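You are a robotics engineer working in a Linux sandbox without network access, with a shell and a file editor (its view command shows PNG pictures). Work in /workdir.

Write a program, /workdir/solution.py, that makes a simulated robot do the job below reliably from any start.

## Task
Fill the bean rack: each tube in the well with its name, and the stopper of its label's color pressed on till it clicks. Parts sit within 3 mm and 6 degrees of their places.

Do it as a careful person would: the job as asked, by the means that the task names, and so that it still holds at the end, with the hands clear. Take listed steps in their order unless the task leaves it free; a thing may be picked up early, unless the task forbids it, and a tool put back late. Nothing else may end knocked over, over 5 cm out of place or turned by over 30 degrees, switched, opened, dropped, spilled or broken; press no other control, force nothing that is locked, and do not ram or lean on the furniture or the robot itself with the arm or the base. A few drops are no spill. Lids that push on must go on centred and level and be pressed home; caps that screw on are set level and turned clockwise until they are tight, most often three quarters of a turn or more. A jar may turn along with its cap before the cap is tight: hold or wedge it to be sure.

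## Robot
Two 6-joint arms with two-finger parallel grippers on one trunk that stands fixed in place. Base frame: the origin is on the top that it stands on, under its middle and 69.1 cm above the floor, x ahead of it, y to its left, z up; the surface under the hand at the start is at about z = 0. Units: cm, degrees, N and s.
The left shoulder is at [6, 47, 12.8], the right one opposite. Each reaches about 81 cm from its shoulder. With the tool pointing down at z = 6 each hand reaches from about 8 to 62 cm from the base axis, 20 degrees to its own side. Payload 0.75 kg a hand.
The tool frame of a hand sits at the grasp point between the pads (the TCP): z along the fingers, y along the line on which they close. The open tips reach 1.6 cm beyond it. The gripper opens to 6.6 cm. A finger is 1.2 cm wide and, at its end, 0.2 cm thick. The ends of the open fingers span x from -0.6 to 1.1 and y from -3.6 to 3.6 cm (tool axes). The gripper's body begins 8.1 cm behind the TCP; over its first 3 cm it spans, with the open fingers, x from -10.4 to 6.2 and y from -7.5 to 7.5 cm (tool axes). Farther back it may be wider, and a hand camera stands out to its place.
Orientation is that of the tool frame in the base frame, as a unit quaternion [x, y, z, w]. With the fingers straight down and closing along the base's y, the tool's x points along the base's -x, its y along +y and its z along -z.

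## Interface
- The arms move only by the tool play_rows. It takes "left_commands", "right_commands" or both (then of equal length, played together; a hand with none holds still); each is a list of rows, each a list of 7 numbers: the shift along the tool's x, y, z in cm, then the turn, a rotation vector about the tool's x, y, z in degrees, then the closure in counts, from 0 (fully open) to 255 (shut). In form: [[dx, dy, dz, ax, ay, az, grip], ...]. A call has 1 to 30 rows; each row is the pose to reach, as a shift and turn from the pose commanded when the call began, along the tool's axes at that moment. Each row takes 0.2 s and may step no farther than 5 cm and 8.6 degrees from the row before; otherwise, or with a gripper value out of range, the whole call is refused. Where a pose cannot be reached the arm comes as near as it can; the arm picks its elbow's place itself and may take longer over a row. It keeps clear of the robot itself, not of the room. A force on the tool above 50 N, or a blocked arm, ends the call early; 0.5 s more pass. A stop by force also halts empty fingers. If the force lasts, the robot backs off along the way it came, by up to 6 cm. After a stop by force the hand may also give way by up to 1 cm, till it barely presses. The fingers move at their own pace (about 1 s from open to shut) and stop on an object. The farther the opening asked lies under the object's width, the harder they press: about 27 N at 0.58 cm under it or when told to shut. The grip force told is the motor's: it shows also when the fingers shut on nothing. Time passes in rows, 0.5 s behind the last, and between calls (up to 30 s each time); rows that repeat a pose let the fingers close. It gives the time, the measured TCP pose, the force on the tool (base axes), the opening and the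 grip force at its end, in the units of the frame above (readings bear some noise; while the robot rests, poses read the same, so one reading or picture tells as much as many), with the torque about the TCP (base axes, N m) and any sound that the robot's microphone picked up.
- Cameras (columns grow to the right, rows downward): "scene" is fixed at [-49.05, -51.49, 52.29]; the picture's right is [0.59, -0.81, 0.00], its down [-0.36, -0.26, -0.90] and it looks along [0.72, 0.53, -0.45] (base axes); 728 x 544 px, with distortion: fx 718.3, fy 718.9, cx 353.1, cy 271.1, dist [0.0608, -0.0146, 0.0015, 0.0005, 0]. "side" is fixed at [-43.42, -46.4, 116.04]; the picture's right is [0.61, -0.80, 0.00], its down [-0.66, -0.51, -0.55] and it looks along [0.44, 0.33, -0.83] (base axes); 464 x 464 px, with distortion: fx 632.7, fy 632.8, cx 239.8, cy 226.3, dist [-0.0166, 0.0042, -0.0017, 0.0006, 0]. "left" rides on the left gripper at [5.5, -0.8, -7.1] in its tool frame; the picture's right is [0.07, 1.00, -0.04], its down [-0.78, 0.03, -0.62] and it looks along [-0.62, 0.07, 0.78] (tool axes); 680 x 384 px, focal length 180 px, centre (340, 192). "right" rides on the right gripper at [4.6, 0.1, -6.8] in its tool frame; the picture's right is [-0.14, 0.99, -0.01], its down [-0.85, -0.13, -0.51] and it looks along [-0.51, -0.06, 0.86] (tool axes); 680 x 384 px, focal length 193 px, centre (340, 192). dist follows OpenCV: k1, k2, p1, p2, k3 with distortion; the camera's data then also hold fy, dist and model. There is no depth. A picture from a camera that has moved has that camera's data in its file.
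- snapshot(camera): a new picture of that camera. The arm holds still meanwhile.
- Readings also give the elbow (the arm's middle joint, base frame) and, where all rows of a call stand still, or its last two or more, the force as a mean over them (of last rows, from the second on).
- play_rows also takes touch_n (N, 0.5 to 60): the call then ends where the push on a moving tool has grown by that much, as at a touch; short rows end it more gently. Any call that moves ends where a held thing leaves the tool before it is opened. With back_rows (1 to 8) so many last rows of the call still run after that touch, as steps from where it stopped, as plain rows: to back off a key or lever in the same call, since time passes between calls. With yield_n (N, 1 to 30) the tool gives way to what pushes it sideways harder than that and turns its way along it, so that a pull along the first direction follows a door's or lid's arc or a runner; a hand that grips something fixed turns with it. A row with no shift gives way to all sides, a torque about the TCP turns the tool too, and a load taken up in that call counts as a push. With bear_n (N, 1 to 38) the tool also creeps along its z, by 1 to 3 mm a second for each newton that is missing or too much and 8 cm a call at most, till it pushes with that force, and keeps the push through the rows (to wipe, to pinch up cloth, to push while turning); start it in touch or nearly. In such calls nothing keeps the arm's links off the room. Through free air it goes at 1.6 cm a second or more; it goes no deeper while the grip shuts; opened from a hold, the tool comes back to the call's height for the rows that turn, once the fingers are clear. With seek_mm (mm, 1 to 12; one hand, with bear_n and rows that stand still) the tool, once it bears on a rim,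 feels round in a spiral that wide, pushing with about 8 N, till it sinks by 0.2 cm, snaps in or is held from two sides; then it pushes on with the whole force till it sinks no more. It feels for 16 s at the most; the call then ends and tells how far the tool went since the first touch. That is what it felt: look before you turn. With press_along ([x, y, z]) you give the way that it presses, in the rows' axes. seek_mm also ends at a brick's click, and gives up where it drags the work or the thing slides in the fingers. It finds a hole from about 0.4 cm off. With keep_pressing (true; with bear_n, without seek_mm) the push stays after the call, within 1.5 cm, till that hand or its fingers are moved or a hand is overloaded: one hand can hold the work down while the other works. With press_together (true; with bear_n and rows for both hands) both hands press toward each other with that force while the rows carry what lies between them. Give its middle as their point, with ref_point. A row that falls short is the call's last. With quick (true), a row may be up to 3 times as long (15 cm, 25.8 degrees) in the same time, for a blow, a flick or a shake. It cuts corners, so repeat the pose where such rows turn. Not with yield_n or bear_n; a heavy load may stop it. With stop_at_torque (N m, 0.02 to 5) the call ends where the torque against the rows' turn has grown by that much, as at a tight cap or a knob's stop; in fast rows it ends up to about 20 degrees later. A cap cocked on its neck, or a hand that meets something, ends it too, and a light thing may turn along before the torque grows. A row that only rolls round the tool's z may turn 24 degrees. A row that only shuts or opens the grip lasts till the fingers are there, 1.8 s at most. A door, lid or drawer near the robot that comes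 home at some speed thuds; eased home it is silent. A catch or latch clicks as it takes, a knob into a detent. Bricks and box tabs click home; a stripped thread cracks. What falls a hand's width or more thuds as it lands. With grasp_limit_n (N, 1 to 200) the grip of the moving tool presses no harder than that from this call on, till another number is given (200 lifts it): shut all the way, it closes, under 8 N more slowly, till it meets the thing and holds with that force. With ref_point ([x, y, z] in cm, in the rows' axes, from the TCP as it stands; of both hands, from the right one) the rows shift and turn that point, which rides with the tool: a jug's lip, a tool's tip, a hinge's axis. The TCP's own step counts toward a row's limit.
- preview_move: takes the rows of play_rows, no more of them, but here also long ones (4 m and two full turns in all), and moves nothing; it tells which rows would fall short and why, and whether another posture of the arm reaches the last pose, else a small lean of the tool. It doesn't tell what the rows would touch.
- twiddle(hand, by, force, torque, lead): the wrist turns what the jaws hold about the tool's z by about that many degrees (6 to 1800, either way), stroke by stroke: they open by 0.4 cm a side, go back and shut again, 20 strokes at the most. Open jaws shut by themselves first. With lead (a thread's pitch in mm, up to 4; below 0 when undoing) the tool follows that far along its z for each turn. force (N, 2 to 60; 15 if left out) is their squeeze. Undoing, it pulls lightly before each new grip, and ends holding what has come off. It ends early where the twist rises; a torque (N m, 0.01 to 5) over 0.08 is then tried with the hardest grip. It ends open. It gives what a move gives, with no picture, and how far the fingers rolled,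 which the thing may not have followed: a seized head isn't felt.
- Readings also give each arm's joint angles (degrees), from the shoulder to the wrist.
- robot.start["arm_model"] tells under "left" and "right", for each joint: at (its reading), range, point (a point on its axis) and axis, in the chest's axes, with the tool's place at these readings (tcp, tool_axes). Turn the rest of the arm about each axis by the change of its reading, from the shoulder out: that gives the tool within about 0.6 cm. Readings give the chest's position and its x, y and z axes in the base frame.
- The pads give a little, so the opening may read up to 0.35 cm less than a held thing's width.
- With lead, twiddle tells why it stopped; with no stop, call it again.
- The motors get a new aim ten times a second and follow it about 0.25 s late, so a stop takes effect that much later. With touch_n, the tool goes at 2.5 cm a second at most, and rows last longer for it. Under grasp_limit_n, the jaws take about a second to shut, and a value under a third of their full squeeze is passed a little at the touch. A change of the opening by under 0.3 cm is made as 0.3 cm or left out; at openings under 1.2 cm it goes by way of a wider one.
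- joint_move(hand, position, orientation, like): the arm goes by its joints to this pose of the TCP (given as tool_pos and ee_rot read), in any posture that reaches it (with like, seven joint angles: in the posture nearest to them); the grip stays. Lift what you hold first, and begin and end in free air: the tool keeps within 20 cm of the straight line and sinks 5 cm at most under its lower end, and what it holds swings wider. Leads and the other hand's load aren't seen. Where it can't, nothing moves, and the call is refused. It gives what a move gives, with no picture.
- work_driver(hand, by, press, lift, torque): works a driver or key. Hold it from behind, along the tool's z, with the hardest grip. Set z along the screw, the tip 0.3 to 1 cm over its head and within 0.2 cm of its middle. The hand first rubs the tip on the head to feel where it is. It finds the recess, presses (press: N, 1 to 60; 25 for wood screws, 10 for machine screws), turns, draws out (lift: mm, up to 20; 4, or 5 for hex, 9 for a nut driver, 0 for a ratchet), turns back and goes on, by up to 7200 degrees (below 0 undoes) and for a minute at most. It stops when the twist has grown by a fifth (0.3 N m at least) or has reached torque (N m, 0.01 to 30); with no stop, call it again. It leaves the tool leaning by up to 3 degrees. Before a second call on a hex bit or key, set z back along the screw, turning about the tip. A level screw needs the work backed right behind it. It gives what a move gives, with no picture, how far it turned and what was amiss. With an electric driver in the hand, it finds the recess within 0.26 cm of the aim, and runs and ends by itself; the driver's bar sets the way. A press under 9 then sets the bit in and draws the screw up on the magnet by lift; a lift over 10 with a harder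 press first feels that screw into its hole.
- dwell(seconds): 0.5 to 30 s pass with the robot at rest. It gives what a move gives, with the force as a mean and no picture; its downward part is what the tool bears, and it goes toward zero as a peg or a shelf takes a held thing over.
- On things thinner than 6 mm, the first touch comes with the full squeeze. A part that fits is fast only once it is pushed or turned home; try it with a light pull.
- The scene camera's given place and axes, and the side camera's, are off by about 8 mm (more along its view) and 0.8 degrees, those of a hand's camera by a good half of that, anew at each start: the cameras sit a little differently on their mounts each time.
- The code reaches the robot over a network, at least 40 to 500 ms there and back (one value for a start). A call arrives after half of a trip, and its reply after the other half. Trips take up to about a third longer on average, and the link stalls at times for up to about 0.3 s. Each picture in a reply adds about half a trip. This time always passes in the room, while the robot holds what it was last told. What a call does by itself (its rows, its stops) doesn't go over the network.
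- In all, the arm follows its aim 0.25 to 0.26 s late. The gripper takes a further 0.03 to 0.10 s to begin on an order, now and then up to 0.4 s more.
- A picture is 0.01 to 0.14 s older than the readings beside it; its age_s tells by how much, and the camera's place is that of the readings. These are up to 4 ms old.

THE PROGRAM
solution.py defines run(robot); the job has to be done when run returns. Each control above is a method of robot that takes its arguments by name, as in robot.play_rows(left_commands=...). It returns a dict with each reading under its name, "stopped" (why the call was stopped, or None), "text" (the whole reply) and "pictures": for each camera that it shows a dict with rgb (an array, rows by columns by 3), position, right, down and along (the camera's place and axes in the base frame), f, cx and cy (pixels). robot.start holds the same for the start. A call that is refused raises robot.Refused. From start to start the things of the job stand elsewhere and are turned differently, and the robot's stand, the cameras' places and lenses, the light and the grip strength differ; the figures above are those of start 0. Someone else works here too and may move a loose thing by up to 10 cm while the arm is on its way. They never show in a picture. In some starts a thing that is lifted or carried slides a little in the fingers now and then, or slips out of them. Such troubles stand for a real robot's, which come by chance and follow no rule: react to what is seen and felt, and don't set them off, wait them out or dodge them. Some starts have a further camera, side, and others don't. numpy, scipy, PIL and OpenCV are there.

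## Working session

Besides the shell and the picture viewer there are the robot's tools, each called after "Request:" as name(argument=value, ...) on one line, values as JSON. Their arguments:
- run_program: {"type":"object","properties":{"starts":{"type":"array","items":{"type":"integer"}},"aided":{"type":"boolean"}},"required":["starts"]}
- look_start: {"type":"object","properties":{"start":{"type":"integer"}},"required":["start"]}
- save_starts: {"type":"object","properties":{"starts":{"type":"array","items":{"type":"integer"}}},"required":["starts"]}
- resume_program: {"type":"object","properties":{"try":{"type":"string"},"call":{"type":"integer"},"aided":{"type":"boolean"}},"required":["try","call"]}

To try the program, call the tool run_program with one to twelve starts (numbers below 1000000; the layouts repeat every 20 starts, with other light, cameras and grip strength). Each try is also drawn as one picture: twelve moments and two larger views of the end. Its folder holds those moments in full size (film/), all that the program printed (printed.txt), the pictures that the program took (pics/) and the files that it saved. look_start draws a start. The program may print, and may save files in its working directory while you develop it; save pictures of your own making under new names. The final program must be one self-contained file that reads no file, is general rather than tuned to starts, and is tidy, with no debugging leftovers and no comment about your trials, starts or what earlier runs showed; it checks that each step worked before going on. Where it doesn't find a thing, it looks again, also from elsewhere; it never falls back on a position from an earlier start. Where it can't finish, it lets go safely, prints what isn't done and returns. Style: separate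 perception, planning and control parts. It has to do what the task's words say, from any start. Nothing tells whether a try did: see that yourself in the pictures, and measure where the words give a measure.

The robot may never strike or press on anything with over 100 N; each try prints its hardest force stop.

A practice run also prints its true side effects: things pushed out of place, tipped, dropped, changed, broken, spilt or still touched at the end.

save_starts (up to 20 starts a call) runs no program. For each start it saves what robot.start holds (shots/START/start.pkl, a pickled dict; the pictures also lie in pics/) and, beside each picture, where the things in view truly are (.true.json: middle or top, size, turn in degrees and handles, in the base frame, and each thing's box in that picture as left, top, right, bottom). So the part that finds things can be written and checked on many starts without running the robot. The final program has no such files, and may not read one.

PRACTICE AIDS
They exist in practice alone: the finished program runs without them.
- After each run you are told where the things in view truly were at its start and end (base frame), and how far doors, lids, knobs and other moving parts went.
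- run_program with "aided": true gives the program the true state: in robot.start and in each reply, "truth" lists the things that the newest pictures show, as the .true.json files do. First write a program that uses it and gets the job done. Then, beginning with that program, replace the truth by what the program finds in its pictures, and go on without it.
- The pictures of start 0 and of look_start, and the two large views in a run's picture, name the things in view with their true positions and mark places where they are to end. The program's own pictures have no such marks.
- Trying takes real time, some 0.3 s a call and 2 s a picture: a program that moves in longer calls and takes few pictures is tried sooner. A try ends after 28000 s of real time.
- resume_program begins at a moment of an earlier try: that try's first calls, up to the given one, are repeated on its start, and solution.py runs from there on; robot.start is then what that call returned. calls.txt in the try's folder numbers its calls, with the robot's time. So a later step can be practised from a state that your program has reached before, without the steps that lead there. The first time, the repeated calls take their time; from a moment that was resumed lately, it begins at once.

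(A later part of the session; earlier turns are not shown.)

```bash
cd /workdir && cat src/c2_find.py
```

```text
from c_world import *  # DEV

# =============================================================================
# Perception: finding, reading and following things
# =============================================================================

class Eyes:
    """Turns pictures into views; knows where each hand's camera truly sits beside its fingers."""

    def __init__(self, world, kinematics):
        self.world, self.kinematics, self.shift = world, kinematics, {}

    def calibrate(self, hand, shots):
        views = [View(hand, picture) for _, picture, _ in shots]
        views[0].pos, views[0].axes = read_pose(shots[0][2], hand).inverse() @ Pose(views[0].pos, views[0].axes)
        self.shift[hand] = fit_mount(views, shots[0][2][hand + "_opening"])

    def view(self, name, picture, reading):
        view = View(name, picture)
        if name in HANDS:
            tool = read_pose(reading, name)
            view.pivot, view.joints = tool.pos, read_joints(reading, name)
            view.told_pos = view.told_pos + tool.axes @ self.shift[name]
            view.pos, view.axes = tool.inverse() @ Pose(view.told_pos, view.told_axes)
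            view.clear = finger_mask(view, reading[name + "_opening"])
        self.world.aim(view)
        for hand in set(HANDS) - {name}:
            q = read_joints(reading, hand)
            balls = hand_balls(round(reading[hand + "_opening"], 1))
            view.cover(*arm_balls(self.kinematics[hand], q, self.world.tool_pose(hand, q), balls))
        view.learn_table()
        return view


class RackFinder:
    """Finds the rack, ties the cameras to it and reads its cards."""

    SPREAD = [4, 4, 0.01, 0.001, 0.001, 0.1]

    def __init__(self, world):
        self.world, self.rack = world, world.rack

    def share(self, view):
        """How much of the rack's top the view should show, and how large."""
        self.world.aim(view)
        local = level_grid(np.linspace(-12, 12, 9), [-3.5, -2, 1, 4], RACK_HEIGHT).reshape(-1, 3)
        points = self.world.point(self.rack, local)
        way = points.mean(axis=0) - view.pos
        return self.world.visible(view, points, but=self.rack).mean(), view.focal[0] / norm(way) * abs(unit(way)[2]) ** 0.5

    def lock(self, view, reach):
        """Pull a view, and the rack, onto where the rack shows near its expected place. True if its edges then fit."""
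        world = self.world
        world.aim(view)
        level, (pos, axes) = world.table + RACK_HEIGHT * world.scale[2], world.pose(self.rack)
        score, x, y, yaw, scale = spot_rack(view, level, pos[:2], (reach, reach),
                                            math.atan2(axes[1, 0], axes[0, 0]) + np.radians([-7, -3.5, 0, 3.5, 7]),
                                            world.scale[0] * np.array([0.9, 0.95, 1, 1.05, 1.1]))
        if score < 0.45:
            return False
        local = np.array([[-9, CARD_ACROSS, RACK_HEIGHT], [9, CARD_ACROSS, RACK_HEIGHT]]).repeat(2, axis=0)
        uv = view.project([x, y, level] + (local * [scale, scale, 0]) @ rot([0, 0, yaw]).T)
        world.solve([view], [Marks(view, self.rack, "spot", local, uv, np.tile(np.eye(2), (2, 1)), 2.0, 4)], slack=100)
        found, cov = world.fit([view], [self.rack], (0.5, 0.35, 0.2, 0.1))
        met, expected = world.support(found, self.rack)
        if met < max(35, 0.55 * expected):
            world.undo([view])
            return False
        world.commit(cov)
        return True

    def spots(self, views):
        """Places where a view seems to show the rack: clear ones as they turn up, then the others."""
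        world, doubtful = self.world, []
        for view in views:
            world.aim(view)
            score, x, y, yaw, _ = spot_rack(view, world.table + RACK_HEIGHT * world.scale[2], (32, 0), (26, 34),
                                            np.radians(np.arange(0, 360, 7.5)), [world.scale[0]], cell=0.75)
            if score > 0.7:
                yield view, x, y, yaw
            elif score > 0.45:
                doubtful.append((score, (view, x, y, yaw)))
        yield from (spot for _, spot in sorted(doubtful, key=lambda entry: -entry[0]))

    def tie(self, views, first):
        """Bring the cameras, whose errors are still unknown, into line with the rack as the first view shows it."""
        locked = collections.Counter([first.name])
        for view in sorted(views, key=lambda v: -self.share(v)[0] ** 3 * self.share(v)[1]):
            if locked[view.name] < (3 if view.name in HANDS else 1) and self.share(view)[0] > 0.5:
                locked[view.name] += self.lock(view, 4 if locked[view.name] else 9)

    def stands(self, views):
        """Whether the views together show the rack where it is believed to be."""
        found, _ = self.world.fit(views, [self.rack], (0.5, 0.25, 0.1))
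        met, expected = self.world.support(found, self.rack)
        pose = self.world.pose(self.rack)
        self.world.undo(views)
        self.world.put(self.rack, pose, self.SPREAD)
        return met > 0.55 * expected

    def find(self, views, wells):
        """Find the rack by its edges and its cards. Returns the well of each name, which may be known already, or None."""
        world = self.world
        if self.rack.known:
            world.loosen(self.rack, self.SPREAD)
            if self.stands(views):
                return wells
        before = world.prior.copy(), world.cov.copy()
        for first, x, y, yaw in self.spots(views):
            world.put(self.rack, Pose(np.array([x, y, world.table]), rot([0, 0, yaw])), self.SPREAD)
            if self.lock(first, 2):
                if not wells:
                    self.tie(views, first)
                read = (not wells or self.stands(views)) and self.read_cards(views, wells)
                if read:
                    return read
            world.prior, world.cov = before[0].copy(), before[1].copy()
            world.undo(views)
        self.rack.known = False
        return None

    def read_cards(self, views, wells):
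        """The well of each name; where they are known, one card that bears them out will do."""
        scores = np.array([self.read_card(views, along) for along in WELL_ALONG])
        if wells:
            return wells if max(scores[well, NAMES.index(name)] for name, well in wells.items()) > 0.65 else None
        names, margin = best_order(scores)
        debug("   cards", names, round(margin, 2), scores.max(axis=1).round(2))  # DEV2
        return {name: well for well, name in enumerate(names)} if min(margin, *scores.max(axis=1)) > 0.35 else None

    def read_card(self, views, along):
        grid = level_grid(along + np.linspace(-2.65, 2.65, 80), CARD_ACROSS + np.linspace(1.1, -1.1, 34), RACK_HEIGHT)
        points, shots = self.world.point(self.rack, grid.transpose(1, 0, 2)), []
        for view in views:
            self.world.aim(view)
            if self.world.visible(view, points[::8, ::8], but=self.rack).all():
                uv = view.project(points)
                shots.append((min(norm(uv[17, 0] - uv[17, -1]), 2.5 * norm(uv[0, 40] - uv[-1, 40])), view, uv))
        total, weights = np.zeros(len(NAMES)), 1e-6
        for size, view, uv in sorted(shots, key=lambda shot: -shot[0])[:4]:
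            ink = -sample(view.sharp, uv).mean(axis=-1).astype(np.float32)
            scores = word_scores(ink - 0.7 * cv2.GaussianBlur(ink, (0, 0), 5), (62, 66, 70, 73), (14, 17, 20))
            weight = size * max(scores.max(), 0.01) ** 2
            total, weights = total + weight * scores, weights + weight
        return total / weights


def best_order(scores):
    """The name for each row of word scores, and how clearly that order wins."""
    rows = range(len(scores))
    orders = sorted(((scores[rows, order].sum(), order) for order in itertools.permutations(rows)), reverse=True)
    return [NAMES[k] for k in orders[0][1]], orders[0][0] - orders[1][0]


class LabelReader:
    """Reads the tubes' labels, on which a name runs round three times; every survey adds to the evidence."""

    def __init__(self, world):
        self.world, self.evidence = world, np.zeros((len(COLOURS), len(NAMES)))
        self.models = np.array([[print_spectrum(np.pad(word_image(name, (width, 28 - 2 * edge)), ((edge, edge), (0, 80 - width))))
                                 for width in range(58, 71, 3) for edge in (6, 7)] for name in NAMES]).conj()

    def unwrapped(self, view, tube):
        """The ink on one third of the label, pieced together from what the view shows best; or None."""
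        world, ring = self.world, arc(BAND_RADIUS, tube.middle, 0, 2 * math.pi, 240)[0]
        points = world.point(tube, ring + np.linspace(0.7 * UP, -0.7 * UP, 28)[:, None])
        uv, outward = view.project(points), points[14] - world.point(tube, tube.middle * UP)
        sharpness = np.minimum(np.linalg.norm(uv[0] - uv[-1], axis=1) / 19, np.linalg.norm(np.gradient(uv[14], axis=0), axis=1))
        shown = (((view.pos - points[14]) * outward).sum(axis=1) > 0) & world.visible(view, points[::9], but=tube).all(axis=0)
        weights = (shown * sharpness ** 3).reshape(3, 80)
        if weights.any(axis=0).mean() < 0.7:
            return None
        grey = sample(view.sharp, uv).mean(axis=-1)
        ink = grey - np.vstack([grey[:3], grey[-3:]]).mean(axis=0)
        ink = (ink.reshape(28, 3, 80) * weights).sum(axis=1) / (weights.sum(axis=0) + 1e-9)
        return ink * np.sign(ink.mean())

    def read(self, views):
        """The name on the label of each colour, and how clearly that order wins."""
        for row, tube in zip(self.evidence, self.world.tubes.values()):
            matches = np.zeros(self.models.shape[:2] + (80,))
            for ink in (self.unwrapped(view, tube) for view in views if tube.known):
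                if ink is not None:
                    match = np.fft.irfft2(print_spectrum(ink) * self.models)[..., range(-3, 4), :].max(axis=-2)
                    matches += np.maximum(ndimage.maximum_filter1d(match, 7, mode="wrap"), 0) ** 4
            row += matches.max(axis=(1, 2))
        names, margin = best_order(self.evidence ** 0.25)
        debug("   labels", names, round(margin, 2))  # DEV2
        return dict(zip(COLOURS, names)), margin


class PartFinder:
    """Finds tubes and stoppers by the colour that they show in several views, however they lie.

    Ratings of poses that are not upright count by the factor doubt.
    """

    def __init__(self, world, doubt=0.97):
        self.world, self.doubt = world, doubt

    def likeness(self, view, part, middles, axis):
        """How much the view looks like the part at each of these places (0 to 1), and how much it can tell."""
        world = self.world
        groups, count, breadth = probes(part.kind, middles, axis, view.pos)
        groups = [middles[:, None] + (points - middles[:, None]) * world.scale for points in groups]
        uv = [view.project(points) for points in groups]
        inside, outside, dark = (sample(view.rgb, places) for places in uv)
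        within, beyond = (np.minimum(view.tint(part.colour, rgb) / part.vivid, 1) for rgb in (inside, outside))
        shown = view.shows(uv[0]) & world.visible(view, groups[0].mean(axis=1), but=part)[:, None]
        if len(middles) == 1:
            shown, beyond = world.visible(view, groups[0], but=part), beyond * world.visible(view, groups[1], but=part)
        within = (within * shown).sum(axis=1) / np.maximum(shown.sum(axis=1), 1)
        score = np.maximum(within - 1.3 * beyond.reshape(len(middles), count, -1).mean(axis=2).max(axis=1), 0)
        if dark.size:
            score *= np.interp(dark.mean(axis=(1, 2)) / view.table.mean(), [0.1, 0.25, 0.65, 0.85], [0.3, 1, 1, 0.3])
        pixels = breadth * view.focal[0] / np.maximum((middles - view.pos) @ view.axes[:, 2], 1)
        return score, np.clip((pixels - 2) / 8, 0, 1) * np.interp(shown.mean(axis=1), [0.4, 0.9], [0, 1])

    def evidence(self, views, part, middles, axis, trust=0.0):
        """For each place, the mean likeness over the views that would show the part; nearer to trust where they are few."""
        scores, weights = np.array([self.likeness(view, part, middles, axis) for view in views]).transpose(1, 0, 2)
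        return ((scores * weights).sum(axis=0) + 1.5 * trust) / (weights.sum(axis=0) + 1.5)

    @staticmethod
    def coloured_places(views, part, middles, count):
        """Those of these places near which most views show the part's colour."""
        votes = np.zeros(len(middles))
        for view in views:
            tint = np.minimum(view.tint(part.colour, view.rgb[::2, ::2]) / part.vivid, 1).astype(np.float32)
            near = cv2.GaussianBlur(tint, (0, 0), 2) - 0.7 * cv2.blur(tint, (31, 31))
            uv = view.project(middles + (part.kind == "tube") * unit((view.pos - middles) * [1, 1, 0]))
            votes += np.clip(sample(near, uv / 2), 0, part.vivid / 2) * view.shows(uv)
        return middles[np.argsort(-votes)[:count]]

    def guesses(self, views, part, heights, axes, count):
        """The likeliest poses with the coloured middle at one of these heights and one of these axes."""
        world, cell = self.world, 0.5 if len(heights) == 1 else 0.8
        grid = np.stack(np.meshgrid(np.arange(-10, 72, cell), np.arange(-56, 56, cell), world.table + heights), -1)
        middles = grid.reshape(-1, 3)
        for other in world.known_parts():
            middles = middles[world.distance(other, middles) > 0.5]
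        middles, best = self.coloured_places(views, part, middles, 1200 if len(heights) == 1 else 400), []
        for axis in axes:
            evidence = self.evidence(views, part, middles, axis)
            foot = middles[evidence.argmax()] - part.middle * world.scale[2] * axis
            best.append((evidence.max(), Pose(foot, turn_onto(UP, axis))))
        return [pose for evidence, pose in sorted(best, key=lambda guess: -guess[0])[:count] if evidence > 0.12]

    def at_rest(self, part, pose):
        """The pose near this one in which the part lies flat on something, with the spread that leaves; or None."""
        world, axis = self.world, pose.axes[:, 2]
        middle, rise = pose.apply(part.middle * world.scale[2] * UP), part.middle * world.scale[2]
        levels = [world.table]
        if world.distance(world.rack, np.r_[middle[:2], world.table + 1.6]) < 0:
            levels = [world.well(0, RACK_HEIGHT)[2]]
        if axis[2] > 0.9:
            axis, sunk = UP, WELL_FLOOR if part.kind == "tube" else RACK_HEIGHT - PLUG_DEPTH
            seats = [world.well(number, sunk) for number in range(len(WELL_ALONG))]
            if part.kind == "stopper":
                seats += [world.well(number, WELL_FLOOR + TUBE_HEIGHT - PLUG_DEPTH) for number in range(len(WELL_ALONG))]
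                seats += [world.mouth(tube, PLUG_DEPTH) for tube in world.tubes.values() if tube.known]
            levels += [seat[2] for seat in seats if norm((seat - middle)[:2]) < 0.7]
        elif axis[2] < -0.9 and part.kind == "stopper":
< truncated lines 264-266 >
...ius * world.scale[0]
        else:
            return None
        height = min(levels, key=lambda level: abs(level + rise - middle[2])) + rise
        if abs(height - middle[2]) > 1.2:
            return None
        foot = np.r_[middle[:2], height] - part.middle * world.scale[2] * axis
        return Pose(foot, turn_onto(UP, axis)), [1, 1, 0.04, 0.005, 0.005, 0.001 if axis[2] else 0.2]

    def has_room(self, part, pose):
        """Whether a part with this pose keeps out of the table and the other tubes and stoppers."""
        world = self.world
        core = pose.apply(np.linspace(1.2 * UP, (part.height - 1.2) * UP, 5) * world.scale)
        others = [other for other in world.known_parts() if other.colour]
        return core[:, 2].min() > world.table + 0.5 and all(world.distance(other, core).min() > -0.2 for other in others)

    def rate(self, views, part, pose, spread, trust=0.0):
        """Fit the part from this pose on: how well its colours and edges then show, and the fitted pose."""
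        world = self.world
        world.put(part, pose, spread)
        found, _ = world.fit(views, [part], (0.5, 0.25, 0.1))
        met, expected = sum(np.exp(-world.misses(marks) ** 2 / 2).sum() for marks in found), world.support(found, part)[1]
        pose = world.pose(part)
        evidence = self.evidence(views, part, world.point(part, [part.middle * UP]), pose.axes[:, 2], trust)[0]
        world.undo(views)
        part.known = False
        return math.sqrt(evidence * (met + 30 * trust) / (expected + 30)) * self.has_room(part, pose), pose

    def variants(self, views, part, pose):
        """Rated readings of a guess, as (rating, pose, spread): resting either way round, or leaning on something."""
        world, free = self.world, [0.6] * 3 + [0.2] * 3
        flip = Pose(2 * part.middle * world.scale[2] * UP, rot([math.pi, 0, 0]))
        pose = self.rate(views, part, pose, free)[1]
        body = pose.apply(np.linspace(0, part.height * UP, 5))
        propped = min(world.distance(other, body).min() for other in world.known_parts()) < part.radius + 0.3
        propped &= part.kind == "stopper" or body[:, 2].min() < world.table + RACK_HEIGHT + part.radius + 0.5
        for turned in (pose, pose @ flip):
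            rest = self.at_rest(part, turned)
            if rest:
                rating, fitted = self.rate(views, part, *rest)
                yield rating * (1.0 if fitted.axes[2, 2] > 0.9 else self.doubt), fitted, rest[1]
            if propped and turned.axes[2, 2] > -0.9:
                rating, fitted = self.rate(views, part, turned, free)
                yield 0.93 * self.doubt * rating, fitted, free

    def find(self, views, part):
        """Look for a part where it was, upright on the table, in the rack, then anywhere and anyhow. True if it is found."""
        world = self.world
        tilted = [rot([0, 0, turn]) @ rot([0, tilt, 0]) @ UP
                  for tilt, count in ((0, 1), (0.55, 8), (1.1, 12), (1.57, 18), (2.0, 8))
                  for turn in np.arange(count) * 2 * math.pi / count]
        rated, enough = [(0.0, None, None)], 0.45 if part.kind == "tube" else 0.62
        former = part.known and self.at_rest(part, world.pose(part))
        if former:
            rating, pose = self.rate(views, part, *former, trust=0.5)
            rated.append((1.15 * rating, pose, former[1]))
        sunk = WELL_FLOOR if part.kind == "tube" else WELL_FLOOR + TUBE_HEIGHT - PLUG_DEPTH
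        for search in (lambda: self.guesses(views, part, np.array([part.middle * world.scale[2]]), [UP], 1),
                       lambda: [Pose(world.well(number, sunk), np.eye(3)) for number in range(len(WELL_ALONG))],
                       lambda: self.guesses(views, part, np.arange(1.0, 13, 0.8), tilted, 4)):
            if all(rating < enough for rating, _, _ in rated):
                rated += [variant for guess in search() for variant in self.variants(views, part, guess)]
        rating, pose, spread = max(rated, key=lambda entry: entry[0])
        debug("   find", part, np.round([r[0] for r in rated[1:]], 2), pose and (pose.pos.round(1), pose.axes[:, 2].round(2)))  # DEV2
        if rating > 0.55 * enough:
            world.put(part, pose, spread)
        return part.known


class Tracker:
    """Follows known parts from one look to the next."""

    # How far a held part may be off, as shifts and turns in tool axes.
    FIRM = [0.08, 0.05, 0.08, 0.015, 0.025, 0.015]
    SLID = [0.15, 0.05, 0.25, 0.015, 0.04, 0.015]
    TURNED = [0.4, 0.08, 0.4, 0.03, 0.15, 0.03]

    def __init__(self, world):
        self.world = world

    def borne_out(self, found, part):
        met, expected = self.world.support(found, part)
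        return met >= max(12, (0.4 if part.kind == "tube" else 0.5) * expected)

    def update(self, views):
        """Refine all by the parts that show where they are expected; returns those, and the ones that fail to show."""
        world = self.world
        outset = world.mean.copy()
        found, _ = world.fit(views, world.known_parts(), (0.35, 0.15))
        seen = [part for part in world.known_parts()
                if any(self.borne_out([marks for marks in found if marks.view is view], part) for view in views)]
        close = [marks for marks in found if marks.view.name in HANDS]
        missed = [part for part in world.known_parts() if part not in seen and world.support(close, part)[1] >= 24]
        world.undo(views)
        world.mean = outset
        found, cov = world.fit(views, seen)
        world.commit(cov)
        self.found = found  # DEV2
        return seen, missed

    def follow_slide(self, views, part, tool):
        """Believe a held part to be where the views show it: as it was taken, slid down or, least likely, turned."""
        world = self.world

        def traced(hold):
            world.put(part, tool @ hold, self.FIRM)
            return sum(len(marks.uv) for marks in world.trace(views[0], part, 0.1))

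        def fitted(hold, spread):
            world.put(part, tool @ hold, spread, tool.axes)
            found, _ = world.fit(views, [part])
            met, expected = world.support([marks for marks in found if marks.view is views[0]], part)
            hold = tool.inverse() @ world.pose(part)
            world.undo(views)
            return met / (expected + 5), hold

        slides = [part.hold.shifted(-drop * tool.axes[2]) for drop in np.arange(-1.2, 3.4, 0.2)]
        turns = [Pose(np.array([x, 0, z]), rot([0, turn, 0])) @ part.hold for x, z, turn in
                 itertools.product(np.arange(-1.2, 1.3, 0.4), np.arange(-0.8, 2.9, 0.4), np.arange(-0.6, 0.7, 0.2))]
        share, _ = fitted(part.hold, self.FIRM)
        for holds, spread, gain in ((slides, self.SLID, 0.1), (turns, self.TURNED, 0.3)):
            if share + 2 * gain < 1:
                better, hold = max((fitted(hold, spread) for hold in sorted(holds, key=traced)[-4:]), key=lambda fit: fit[0])
                if better > share + gain: debug("   slide?", round(share, 2), round(better, 2), (hold.pos - part.hold.pos).round(2))  # DEV2
                if better > max(0.42, share + gain):
                    share, part.hold = better, hold
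        world.put(part, tool @ part.hold, self.FIRM, tool.axes)


class Clutter:
    """The heights of all else on the table: what no view sees through counts as solid."""

    XS, YS, ZS = np.arange(-14.0, 86), np.arange(-64.0, 65), np.arange(0.5, 25, 1.5)
    TALLEST, WALL = 25.5, 66

    def __init__(self, world, bases):
        self.world = world
        ground = level_grid(self.XS, self.YS, 0)
        self.off_robot = np.all([np.linalg.norm((ground - base)[..., :2], axis=-1) > radius for base, radius in bases], axis=0)
        self.set_heights(self.TALLEST * ndimage.binary_erosion(self.off_robot, iterations=3, border_value=1))

    def set_heights(self, heights):
        self.heights = np.where((heights >= self.TALLEST) & (self.XS[:, None] >= self.WALL), 60, heights)
        free = np.arange(45) >= self.heights[..., None]
        self.room = ndimage.distance_transform_edt(free).astype(np.float32) - 0.5

    def distance(self, points):
        cells = np.moveaxis(points - [self.XS[0], self.YS[0], self.world.table], -1, 0)
        return ndimage.map_coordinates(self.room, cells, order=1, mode="nearest")

    def hides(self, eye, point):
        return self.distance(np.linspace(point, eye, 80)).min() < 1.0

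    def carve(self, views):
        """Cut away the space through which these views see the table, and what known things account for."""
        world = self.world
        grid = np.stack(np.meshgrid(self.XS, self.YS, world.table + self.ZS, indexing="ij"), -1)
        looks = [(view, view.project(grid).astype(np.float32)) for view in views]
        shown = np.array([view.shows(uv) for view, uv in looks])
        bare = np.array([sample(view.bare_table(), uv) > 0 for view, uv in looks]) & shown
        solid = bare.sum(axis=0) < np.clip(0.2 * shown.sum(axis=0), 0.5, 1.5)
        table, blocked = cv2.erode((~solid[..., 0]).astype(np.uint8), disc(1)), 0
        for (view, uv), covered in zip(looks, shown & ~bare):
            behind = view.on_level(uv, world.table)[..., 1::-1] - [self.YS[0] - 1, self.XS[0] - 1]
            blocked = blocked + covered * sample(np.pad(table, 1), behind)
        for part in world.known_parts():
            if not part.hold:
                solid &= ~(world.distance(part, grid) < 1.6).any(axis=-1, keepdims=True)
        solid &= self.off_robot[..., None]
        feet = cv2.morphologyEx(solid[..., 0].astype(np.uint8), cv2.MORPH_OPEN, np.ones((2, 2), np.uint8))
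        near_feet, afloat = cv2.dilate(feet, disc(3)) > 0, solid & (blocked >= 4)
        standing = feet > 0
        for level in range(len(self.ZS)):
            standing = solid[..., level] & near_feet & ndimage.binary_dilation(standing)
            broad = cv2.morphologyEx(afloat[..., level].astype(np.uint8), cv2.MORPH_OPEN, disc(2))
            solid[..., level] = standing | (cv2.dilate(broad, disc(1)) > 0)
        self.set_heights((solid * (self.ZS + 1.0)).max(axis=-1))


class Perception:
    """What the robot knows of its workplace: where things are, what the wells and tubes are called, what is in the way."""

    def __init__(self, cameras, kinematics):
        self.fixed_cameras = [name for name in cameras if name not in HANDS]
        self.world = World({**{name: FixedError for name in self.fixed_cameras},
                            **{hand: ArmError(kinematics[hand]) for hand in HANDS}})
        self.eyes, self.tracker, self.labels = Eyes(self.world, kinematics), Tracker(self.world), LabelReader(self.world)
        self.clutter = Clutter(self.world, [(kinematics[hand].shoulder, 16) for hand in HANDS] + [(0 * UP, MAST_RADIUS + 2)])
        self.wells, self.names = None, None

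    def calibrate(self, views):
        """Fit the cameras' errors to the rack and the parts. True if both hands' pictures then agree with the world."""
        world = self.world
        for group in (world.stoppers, world.tubes):
            for part in group.values():
                PartFinder(world, doubt=0.8).find(views, part)
            world.forget_certainty()
            self.tracker.update(views)
        for hand in HANDS:
            found = [marks for view in views if view.name == hand for part in world.known_parts()
                     for marks in world.trace(view, part, 0.1)]
            met, expected = np.sum([world.support(found, part) for part in world.parts], axis=0)
            debug("   calibrated", hand, met, expected, world.mean[:3])  # DEV2
            if met < 0.5 * expected:
                return False
        return True

    def take_in(self, shots):
        """Find everything in pictures of the whole table. True if nothing is missing or in doubt."""
        world = self.world
        if not self.wells:
            world.start_over()
            for hand in HANDS:
                self.eyes.calibrate(hand, [shot for shot in shots if shot[0] == hand])
        loose = [part for part in world.parts[1:] if not part.hold]
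        for part in world.parts:
            part.known &= not part.hold
        views = [self.eyes.view(*shot) for shot in shots]
        racked = {part: world.pose(world.rack).inverse() @ world.pose(part) for part in loose if self.seated(part)}
        wells = RackFinder(world).find(views, self.wells)
        if not wells or not (self.wells or self.calibrate(views)):
            world.rack.known = False
            return False
        self.wells = wells
        for part, pose in racked.items():
            world.put(part, world.pose(world.rack) @ pose, Tracker.FIRM)
        for part in loose:
            PartFinder(world).find(views, part)
        self.tracker.update(views)
        self.clutter.carve(views)
        names, margin = self.labels.read(views)
        self.names = names if margin > 0.08 else None
        return margin > 0.2 and all(part.known for part in loose)

    def follow(self, shots, held, tool):
        """Follow the parts in pictures, the first from a hand; returns those that show, and those that have left."""
        world = self.world
        world.drift(shots[0][0])
        views = [self.eyes.view(*shot) for shot in shots]
        if held:
            self.tracker.follow_slide(views, held, tool)
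        seen, missed = self.tracker.update(views)
        if held in seen:
            held.hold = tool.inverse() @ world.pose(held)
        gone = [part for part in missed if part.colour and part is not held and self.has_left(views[0], part)]
        for part in gone:
            part.known = self.seated(part)
        return seen, gone

    def has_left(self, view, part):
        """Whether the view has a free sight of a part's place and shows none of its colour there."""
        middle = self.world.point(part, [part.middle * UP])
        likeness, weight = PartFinder(self.world).likeness(view, part, middle, self.world.pose(part).axes[:, 2])
        debug("   left?", part, likeness.round(2), weight.round(2), self.clutter.hides(view.pos, middle[0]))  # DEV2
        return likeness[0] < 0.05 and weight[0] > 0.8 and not self.clutter.hides(view.pos, middle[0])

    def knows_seats(self):
        return bool(self.world.rack.known and self.wells and self.names)

    def seat(self, part):
        """Where a part's foot belongs, and the thing that takes it."""
        world = self.world
        if part.kind == "tube":
            return world.well(self.wells[self.names[part.colour]], WELL_FLOOR), world.rack
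        return world.mouth(world.tubes[part.colour], PLUG_DEPTH), world.tubes[part.colour]

    def seated(self, part):
        if not (part.known and self.knows_seats()) or part.hold:
            return False
        foot, onto = self.seat(part)
        if part.kind == "stopper" and not self.seated(onto):
            return False
        return norm(self.world.pose(part).pos - foot) < 0.6 and self.world.tilt(part) < 12
```

```bash
cd /workdir && for n in 22 23 30 31 34; do echo "== $n"; grep -E "DROP|odd|>>|find" runs/012_start$n/debug.txt | cut -c1-190 | awk '!s[$0]++' | head -24; done
```

```text
== 22
DROP red tube [ 39.86 -11.07   5.99]
>> Setback: the red tube slipped out of the fingers.
   find red tube [0.09 0.01 0.02 0.02 0.04 0.03 0.02 0.02 0.59 0.29 0.59 0.29 0.59 0.29 0.59 0.3 ] (array([ 40. , -12. ,   1.2]), array([ 0.86, -0.51,  0.  ]))
   odd red tube err [0.23, 0.19, 0.03] tilt 90 ([42.9, -14.7, 1.2], 90)
   find red tube [0.77] (array([ 40. , -12.1,   1.2]), array([ 0.87, -0.5 ,  0.  ]))
DROP yellow stopper [ 20.25 -22.02   9.66]
>> Setback: the yellow stopper slipped out of the fingers.
   find red tube [0.76] (array([ 40. , -12.1,   1.2]), array([ 0.87, -0.5 ,  0.  ]))
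   odd red tube err [0.21, 0.19, 0.0] tilt 90 ([42.9, -14.7, 1.2], 90)
   find red tube [0.77] (array([ 40. , -12.1,   1.2]), array([ 0.87, -0.49,  0.  ]))
   odd red tube err [0.2, 0.17, 0.03] tilt 90 ([42.9, -14.7, 1.2], 90)
>> Setback: the blue stopper is not where it was.
   find red tube [0.75] (array([ 40. , -12.1,   1.2]), array([ 0.87, -0.5 ,  0.  ]))
   odd red tube err [0.23, 0.2, 0.01] tilt 90 ([42.9, -14.7, 1.2], 90)
>> Setback: nothing that is left to do can be seen and reached.
   find red tube [0.76] (array([ 40. , -12.1,   1.2]), array([ 0.87, -0.5 , -0.  ]))
   odd red tube err [0.18, 0.19, 0.03] tilt 90 ([42.9, -14.7, 1.2], 90)
   find red tube [0.77] (array([ 40. , -12.1,   1.2]), array([ 0.87, -0.5 , -0.  ]))
   odd red tube err [0.18, 0.18, 0.02] tilt 90 ([42.9, -14.7, 1.2], 90)
   find red tube [0.75] (array([ 40. , -12.1,   1.2]), array([ 0.86, -0.5 , -0.  ]))
   find red tube [0.75] (array([ 40. , -12.1,   1.2]), array([ 0.87, -0.5 , -0.  ]))
   odd red tube err [0.19, 0.17, 0.02] tilt 90 ([42.9, -14.7, 1.2], 90)
>> Not done: red tube, red stopper
== 23
DROP yellow tube [ 18.   -13.98  12.46]
>> Setback: the yellow tube slipped out of the fingers.
   find yellow tube [0. 0. 0. 0. 0. 0. 0.] None
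   odd yellow tube err False tilt 0 ([9.4, -11.9, 1.6], 90)
   find yellow tube [0.   0.   0.   0.   0.   0.   0.   0.7  0.41 0.7  0.41 0.7  0.41 0.7  0.41] (array([ 13.8, -12.3,   1.5]), array([-1. ,  0.1, -0. ]))
   odd yellow tube err [-0.12, 0.05, -0.01] tilt 90 ([9.4, -11.9, 1.6], 90)
DROP blue stopper [26.06 12.47 15.44]
>> Setback: the blue stopper slipped out of the fingers.
   find yellow tube [0.8] (array([ 13.8, -12.2,   1.6]), array([-1.  ,  0.09, -0.  ]))
   find blue stopper [0.63 0.63] (array([47.5, 16.6,  2.2]), array([-0., -0., -1.]))
   odd yellow tube err [-0.11, 0.03, -0.02] tilt 90 ([9.4, -11.9, 1.6], 90)
   odd blue stopper err [0.11, -0.05, 0.03] tilt 180 ([47.1, 16.6, 1.0], 180)
>> Setback: nothing that is left to do can be seen and reached.
   find yellow tube [0.82] (array([ 13.8, -12.3,   1.6]), array([-1. ,  0.1, -0. ]))
   odd yellow tube err [-0.1, 0.02, -0.03] tilt 90 ([9.4, -11.9, 1.6], 90)
   find yellow tube [0.82] (array([ 13.8, -12.3,   1.6]), array([-1.  ,  0.09, -0.  ]))
   odd yellow tube err [-0.11, 0.02, -0.02] tilt 90 ([9.4, -11.9, 1.6], 90)
   odd yellow tube err [-0.11, 0.03, -0.03] tilt 90 ([9.4, -11.9, 1.6], 90)
   find yellow tube [0.83] (array([ 13.8, -12.3,   1.6]), array([-1. ,  0.1, -0. ]))
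   odd yellow tube err [-0.1, 0.04, -0.02] tilt 90 ([9.4, -11.9, 1.6], 90)
>> Not done: yellow tube, yellow stopper
== 30
DROP yellow tube [26.11 -0.    6.44]
>> Setback: the yellow tube slipped out of the fingers.
   find yellow tube [0.   0.   0.   0.   0.   0.   0.   0.   0.65 0.43 0.68 0.43 0.68 0.43 0.65 0.43] (array([22.9,  0.1,  1.3]), array([-0.99, -0.17,  0.  ]))
   odd yellow tube err [-0.12, -0.03, -0.06] tilt 90 ([18.8, -0.8, 1.2], 90)
DROP blue stopper [25.26 17.03  6.1 ]
>> Setback: the blue stopper slipped out of the fingers.
   find yellow tube [0.86] (array([22.9,  0.1,  1.3]), array([-0.99, -0.16,  0.  ]))
   odd yellow tube err [-0.13, -0.02, -0.05] tilt 90 ([18.8, -0.8, 1.2], 90)
>> Setback: nothing that is left to do can be seen and reached.
   find yellow tube [0.87] (array([22.9,  0.1,  1.4]), array([-0.99, -0.16,  0.  ]))
   odd yellow tube err [-0.13, -0.02, -0.04] tilt 90 ([18.8, -0.8, 1.2], 90)
   find yellow tube [0.86] (array([22.9,  0.1,  1.4]), array([-0.99, -0.16,  0.  ]))
   odd yellow tube err [-0.14, -0.02, -0.05] tilt 90 ([18.8, -0.8, 1.2], 90)
   find yellow tube [0.87] (array([22.9,  0.1,  1.3]), array([-0.99, -0.16,  0.  ]))
   odd yellow tube err [-0.13, -0.02, -0.03] tilt 90 ([18.8, -0.8, 1.2], 90)
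>> Not done: yellow tube, yellow stopper
== 31
DROP yellow tube [37.92  1.17 14.91]
>> Setback: the yellow tube slipped out of the fingers.
   find yellow tube [0.1  0.   0.   0.   0.   0.   0.   0.   0.   0.74 0.47 0.73 0.47 0.74 0.47 0.74 0.47] (array([47.4,  1.8,  1.3]), array([ 1.  ,  0.06, -0.  ]))
   odd yellow tube err [0.19, -0.02, 0.02] tilt 90 ([51.6, 1.8, 1.4], 90)
DROP red stopper [ 24.84 -10.35  11.3 ]
>> Setback: the red stopper slipped out of the fingers.
   find yellow tube [0.93] (array([47.3,  1.8,  1.3]), array([ 1.  ,  0.07, -0.  ]))
   odd yellow tube err [0.21, -0.02, 0.02] tilt 90 ([51.6, 1.8, 1.4], 90)
>> Setback: nothing that is left to do can be seen and reached.
   find yellow tube [0.94] (array([47.3,  1.7,  1.3]), array([ 1.  ,  0.06, -0.  ]))
   odd yellow tube err [0.2, -0.05, 0.03] tilt 90 ([51.6, 1.8, 1.4], 90)
   odd yellow tube err [0.21, -0.02, 0.03] tilt 90 ([51.6, 1.8, 1.4], 90)
   find yellow tube [0.92] (array([47.3,  1.7,  1.3]), array([ 1.  ,  0.06, -0.  ]))
   odd yellow tube err [0.21, -0.04, 0.03] tilt 90 ([51.6, 1.8, 1.4], 90)
   odd yellow tube err [0.21, -0.04, 0.04] tilt 90 ([51.6, 1.8, 1.4], 90)
   find yellow tube [0.92] (array([47.3,  1.8,  1.3]), array([ 1.  ,  0.07, -0.  ]))
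   odd yellow tube err [0.22, -0.02, 0.04] tilt 90 ([51.6, 1.8, 1.4], 90)
>> Not done: yellow tube, yellow stopper
== 34
DROP red tube [43.12 17.09 11.58]
>> Setback: the red tube slipped out of the fingers.
   find red tube [0.09 0.   0.   0.05 0.05 0.   0.   0.04 0.05 0.55 0.53 0.54 0.5  0.55 0.53 0.54 0.5  0.54 0.5  0.55 0.52 0.54 0.5  0.56 0.53] (array([39.8, 13.7,  0.9]), array([-0.99, -0.1
   odd red tube err [-0.15, -0.02, -0.01] tilt 90 ([35.9, 12.9, 1.0], 90)
DROP green stopper [37.5  -9.61 15.82]
>> Setback: the green stopper slipped out of the fingers.
   find red tube [0.71] (array([39.8, 13.7,  0.9]), array([-0.99, -0.15,  0.  ]))
   find green stopper [0.64 0.68] (array([ 41.9, -14.9,   1.6]), array([ 0.,  0., -1.]))
   odd red tube err [-0.14, -0.04, -0.01] tilt 90 ([35.9, 12.9, 1.0], 90)
   odd green stopper err [0.11, 0.07, 0.02] tilt 180 ([42.1, -15.1, 0.4], 180)
>> Setback: nothing that is left to do can be seen and reached.
   find green stopper [0.88] (array([ 41.9, -14.8,   1.6]), array([-0.,  0., -1.]))
   odd red tube err [-0.13, -0.03, -0.01] tilt 90 ([35.9, 12.9, 1.0], 90)
   odd green stopper err [0.13, 0.08, 0.03] tilt 180 ([42.1, -15.1, 0.4], 180)
   find red tube [0.71] (array([39.8, 13.7,  1. ]), array([-0.99, -0.15,  0.  ]))
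   find green stopper [0.88] (array([ 41.9, -14.9,   1.6]), array([-0.,  0., -1.]))
   odd red tube err [-0.15, -0.02, 0.02] tilt 90 ([35.9, 12.9, 1.0], 90)
   odd green stopper err [0.1, 0.06, 0.03] tilt 180 ([42.1, -15.1, 0.4], 180)
   find red tube [0.7] (array([39.8, 13.7,  1. ]), array([-0.99, -0.15,  0.  ]))
   find green stopper [0.87] (array([ 41.9, -14.9,   1.6]), array([-0.,  0., -1.]))
   odd red tube err [-0.14, -0.04, 0.01] tilt 90 ([35.9, 12.9, 1.0], 90)
   odd green stopper err [0.12, 0.06, 0.03] tilt 180 ([42.1, -15.1, 0.4], 180)
   find red tube [0.71] (array([39.8, 13.7,  1. ]), array([-0.99, -0.14,  0.  ]))
   odd red tube err [-0.15, -0.03, 0.01] tilt 90 ([35.9, 12.9, 1.0], 90)
```

```bash
cd /workdir && cat exp/replay.py exp/held.py exp/resv.py exp/rec.py; cat src/a_kin.py
```

```text
# replays a run with its own solution.py and pickles the perception state at every look with a held part
import sys,importlib.util,copy; sys.path.insert(0,'/workdir/exp')
import os; from sv import lazyrun,pickle,np
class Rep:
    class Refused(Exception): pass
    def __init__(s,log): s.all=log; s.start=log[0][2]; s.i=0; s.log=[log[0]]
    def __getattr__(s,n):
        def f(**k):
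            s.i+=1
            if s.i>=len(s.all): raise StopIteration
            m,_,r=s.all[s.i]; s.log.append(s.all[s.i])
            assert m==n,(s.i,m,n)
            if 'refused' in r: raise s.Refused(r['refused'])
            return r
        return f
def load(d):
    sp=importlib.util.spec_from_file_location('old',f'runs/{d}/solution.py'); M=importlib.util.module_from_spec(sp); sp.loader.exec_module(M); return M
def state(s):
    w=s.world
    return dict(mean=w.mean.copy(),cov=w.cov.copy(),prior=w.prior.copy(),shift=dict(s.eyes.shift),wells=s.wells,names=s.names,heights=s.clutter.heights.astype(np.float16),parts=[(p.base.copy(),p.known,p.hold and tuple(p.hold)) for p in w.parts])
if __name__=='__main__':
  for d in sys.argv[1:]:
    M=load(d); log,shots=lazyrun('runs/'+d); rob=Rep(log); out=[]; old=M.Perception.follow
    def follow(s,shots,held,tool):
        out.append((state(s),[(c,p['i']) for c,p,r in shots],held and s.world.parts.index(held),tuple(tool)))
        return old(s,shots,held,tool)
    M.Perception.follow=follow
    try: M._run(rob)
    except Exception as e: print(d,repr(e))
    os.makedirs('tmp/st',exist_ok=True); pickle.dump(out,open(f'tmp/st/{d}.pkl','wb')); print(d,len(out),rob.i,len(log))
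import sys; sys.path.insert(0,'/workdir/exp')
from sv import *
def restore(s,st):
    w=s.world; w.mean,w.cov,w.prior=st['mean'].copy(),st['cov'].copy(),st['prior'].copy(); s.eyes.shift=st['shift']; s.wells,s.names=st['wells'],st['names']; s.calibrated=True
    for p,(b,k,h) in zip(w.parts,st['parts']): p.base,p.known,p.hold=b,k,h and Pose(*h)
def cases(d):
    log,shots=lazyrun('runs/'+d); job=Job(R0(log[0][2])); by={(c,p['i']):(c,p,r) for c,p,r in shots}
    for st,keys,held,tool in pickle.load(open(f'tmp/st/{d}.pkl','rb')):
        yield job,st,[by[k] for k in keys],held and job.world.parts[held],Pose(*tool)
if __name__=='__main__':
  drop=float(sys.argv[1]); rng=np.random.default_rng(0); n=bad=0
  for d in sys.argv[2:]:
    for job,st,sh,part,tool in cases(d):
        if not part: continue
        s=job.sight; w=s.world; restore(s,st); h0=part.hold
        if drop: part.hold=part.hold.shifted(tool.axes[2]*rng.uniform(0.5,1)*drop*(1 if part.kind=='tube' else .5))
        S._D.clear(); seen,gone=s.follow(sh,part,tool); T=truth(sh); E=errs(w,T)
        if str(part) not in E or 'rack' not in E: continue
        e=E[str(part)]-E['rack']; dt=w.tilt(part)-(T[S._tname(part)].get('tilt') or 0); n+=1
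        sl=[l.strip() for l in S._D if 'slide' in l]; b=norm(e)>0.5 or abs(dt)>4; bad+=b
        if b or (sl and not drop): print(d,sh[0][1]['i'],part,'BAD' if b else '',part in seen,e,round(dt),sl)
  print(n,bad)
import sys; sys.path.insert(0,'/workdir/exp')
from held import *
verbose=sys.argv[1]=='v'
for d in sys.argv[2:]:
    C=list(cases(d)); job=C[0][0]; s=job.sight; w=s.world; log,shots=lazyrun('runs/'+d)
    for k,sv in enumerate(surveys(shots)):
        i0=min(x[1]['i'] for x in sv); before=[c for c in C if c[2][0][1]['i']<i0]
        if len(sv)<6 or (k and not before): continue
        if before:
            _,st,sh,part,tool=before[-1]; restore(s,st); s.follow(sh,part,tool)
            if part and sv[0][2][sh[0][0]+'_opening']>5: part.hold=None; part.known=False
        S._D.clear(); t=time.time(); ok=s.take_in(sv); T=truth(sv); E=errs(w,T); bad=[f'{n} {e-E["rack"]}' for n,e in E.items() if norm(e-E['rack'])>.6] if 'rack' in E else ['NO RACK']
        R=[max(map(float,l.split('[')[1].split(']')[0].split()),default=0) for l in S._D if 'find' in l][-8:]
        print(d[3:],k,'%.0fs'%(time.time()-t),np.array(R),'MISSING' if not all(p.known or p.hold for p in w.parts) else '',*bad,flush=True)
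        if verbose: flush()

import pickle, time
class Rec:
    def __init__(s, robot):
        s.r=robot; s.start=robot.start; s.Refused=robot.Refused; s.log=[('start',{},s.strip(robot.start))]
    def strip(s,r):
        r=dict(r); r['pictures']={c:{k:v for k,v in p.items() if k!='rgb'} for c,p in (r.get('pictures') or {}).items()}; return r
    def __getattr__(s,n):
        def f(**k):
            try: r=getattr(s.r,n)(**k)
            except s.Refused as e:
                s.log.append((n,k,{'refused':str(e)})); raise
            s.log.append((n,k,s.strip(r))); return r
        return f
    def note(s,**k): s.log[-1][2].setdefault('notes',{}).update(k)
    def save(s): pickle.dump(s.log,open('log.pkl','wb'))
import collections
import functools
import itertools
import math

import cv2
import numpy as np
from scipy import linalg, ndimage, optimize
from scipy.spatial.transform import Rotation

HANDS = ("left", "right")
UP = np.array([0.0, 0.0, 1.0])
debug = print  # DEV2


# =============================================================================
# Geometry
# =============================================================================

def unit(v):
    v = np.asarray(v, float)
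    return v / np.maximum(np.linalg.norm(v, axis=-1, keepdims=True), 1e-12)


def norm(v):
    return float(np.linalg.norm(v))


def rot(vec):
    """Rotation matrix of a rotation vector (radians)."""
    return cv2.Rodrigues(np.asarray(vec, float).reshape(3, 1))[0]


def rotvec(matrix):
    return Rotation.from_matrix(matrix).as_rotvec()


def wrap(angle):
    return (angle + math.pi) % (2 * math.pi) - math.pi


def tool_axes(heading, lean):
    """Tool axes with a level closing line; the fingers lean from straight down toward the heading."""
    c, s, cl, sl = math.cos(heading), math.sin(heading), math.cos(lean), math.sin(lean)
    return np.array([[-cl * c, -s, sl * c], [-cl * s, c, sl * s], [-sl, 0.0, -cl]])


def turn_onto(a, b):
    """The least rotation that lays unit vector a on b."""
    axis = np.cross(a, b)
    return rot((unit(axis) if norm(axis) > 1e-9 else np.roll(a, 1)) * math.atan2(norm(axis), a @ b))


class Pose(collections.namedtuple("Pose", "pos axes")):
    """A frame: its origin and, as columns, its axes."""

    def __matmul__(self, other):
        return Pose(self.apply(other.pos), self.axes @ other.axes)

    def apply(self, points):
        return self.pos + points @ self.axes.T

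    def inverse(self):
        return Pose(-self.pos @ self.axes, self.axes.T)

    def shifted(self, shift):
        return Pose(self.pos + shift, self.axes)

    def raised(self, height):
        return self.shifted(height * UP)

    def toward(self, other, share):
        return Pose(self.pos + share * (other.pos - self.pos), self.axes @ rot(share * rotvec(self.axes.T @ other.axes)))


def stacked(poses):
    return Pose(*map(np.array, zip(*poses)))


class Kinematics:
    """One arm: waist, shoulder, elbow and a spherical wrist. Angles are in radians; arguments may be stacks."""

    MOVING = [0, 1, 3, 4, 5, 6]

    def __init__(self, model, chest):
        self.limits = np.radians(model["range"])[self.MOVING]
        self.set_joints(np.array(model["tcp"]) + chest, Rotation.from_matrix(np.transpose(model["tool_axes"])).as_matrix(),
                        np.array(model["point"])[self.MOVING] + chest, unit(np.array(model["axis"])[self.MOVING]))
        tcp, tool, points, axes = self.chain(-np.radians(model["at"])[self.MOVING])
        points[2:, :2] = tcp[:2] = points[2, 0], points[1, 1]
        self.set_joints(tcp, np.round(tool), points, np.round(axes))
        self.shoulder, upper = points[1], points[2] - points[1]
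        self.upper, self.upper_bend = norm(upper), math.atan2(upper[0], upper[2])
        self.fore, self.hand = norm(points[4] - points[2]), norm(tcp - points[4])

    def set_joints(self, tcp, tool, points, axes):
        self.links, self.tool, self.axes = np.diff(np.vstack([np.zeros(3), points, tcp]), axis=0), tool, axes
        self.crosses = np.cross(np.eye(3), axes[:, None])

    def turns(self, q):
        angles, crosses = q[..., None, None], self.crosses[:q.shape[-1]]
        return np.eye(3) + np.sin(angles) * crosses + (1 - np.cos(angles)) * (crosses @ crosses)

    def chain(self, q):
        """TCP, tool axes, and a point and the axis of each joint."""
        turns, turn, place = self.turns(q), np.eye(3), self.links[0]
        points, axes = np.empty(q.shape + (3,)), np.empty(q.shape + (3,))
        for i in range(6):
            turn = turn @ turns[..., i, :, :]
            points[..., i, :], axes[..., i, :] = place, turn @ self.axes[i]
            place = place + turn @ self.links[i + 1]
        return place, turn @ self.tool, points, axes

    def forward(self, q):
        return Pose(*self.chain(q)[:2])

    def jacobian(self, q):
        """Shift (cm) and turn of the tool for each joint's turn, in base axes."""
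        tcp, _, points, axes = self.chain(q)
        return np.vstack([np.cross(axes, tcp - points).T, axes.T])

    def levers(self, q):
        """The lever (cm) with which the hand's weight turns each joint."""
        tcp, _, points, axes = self.chain(q)
        weight = (0.75 * points[..., 4, :] + 0.25 * tcp)[..., None, :] - points
        return weight[..., 0] * axes[..., 1] - weight[..., 1] * axes[..., 0]

    def inverse(self, pos, axes):
        """Elbow-up joint angles for a tool pose; not a number where it is out of reach."""
        dx, dy, dz = np.moveaxis(pos - self.hand * axes[..., 2] - self.shoulder, -1, 0)
        out, signs = np.hypot(dx, dy), self.axes.sum(axis=1)
        cosine = (out * out + dz * dz - self.upper ** 2 - self.fore ** 2) / (2 * self.upper * self.fore)
        bend = np.arccos(np.where(abs(cosine) < 1, cosine, np.nan))
        upper = np.arctan2(out, dz) - np.arctan2(self.fore * np.sin(bend), self.upper + self.fore * cosine)
        arm = np.stack([np.arctan2(dy, dx), upper - self.upper_bend, bend + self.upper_bend], -1) * signs[:3]
        waist, shoulder, elbow = np.moveaxis(self.turns(arm), -3, 0)
        rest = np.moveaxis((waist @ shoulder @ elbow).swapaxes(-1, -2) @ axes @ self.tool.T, (-2, -1), (0, 1))
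        wrist = [np.arctan2(rest[1, 2], rest[0, 2]), np.arccos(np.clip(rest[2, 2], -1, 1)), np.arctan2(rest[2, 1], -rest[2, 0])]
        return np.concatenate([arm, np.stack(wrist, -1) * signs[3:]], -1)


def read_pose(reading, hand):
    return Pose(np.array(reading[hand + "_tool_pos"], float), Rotation.from_quat(reading[hand + "_ee_rot"]).as_matrix())


def read_joints(reading, hand):
    return np.radians(reading[hand + "_joint angles"])[Kinematics.MOVING]
```

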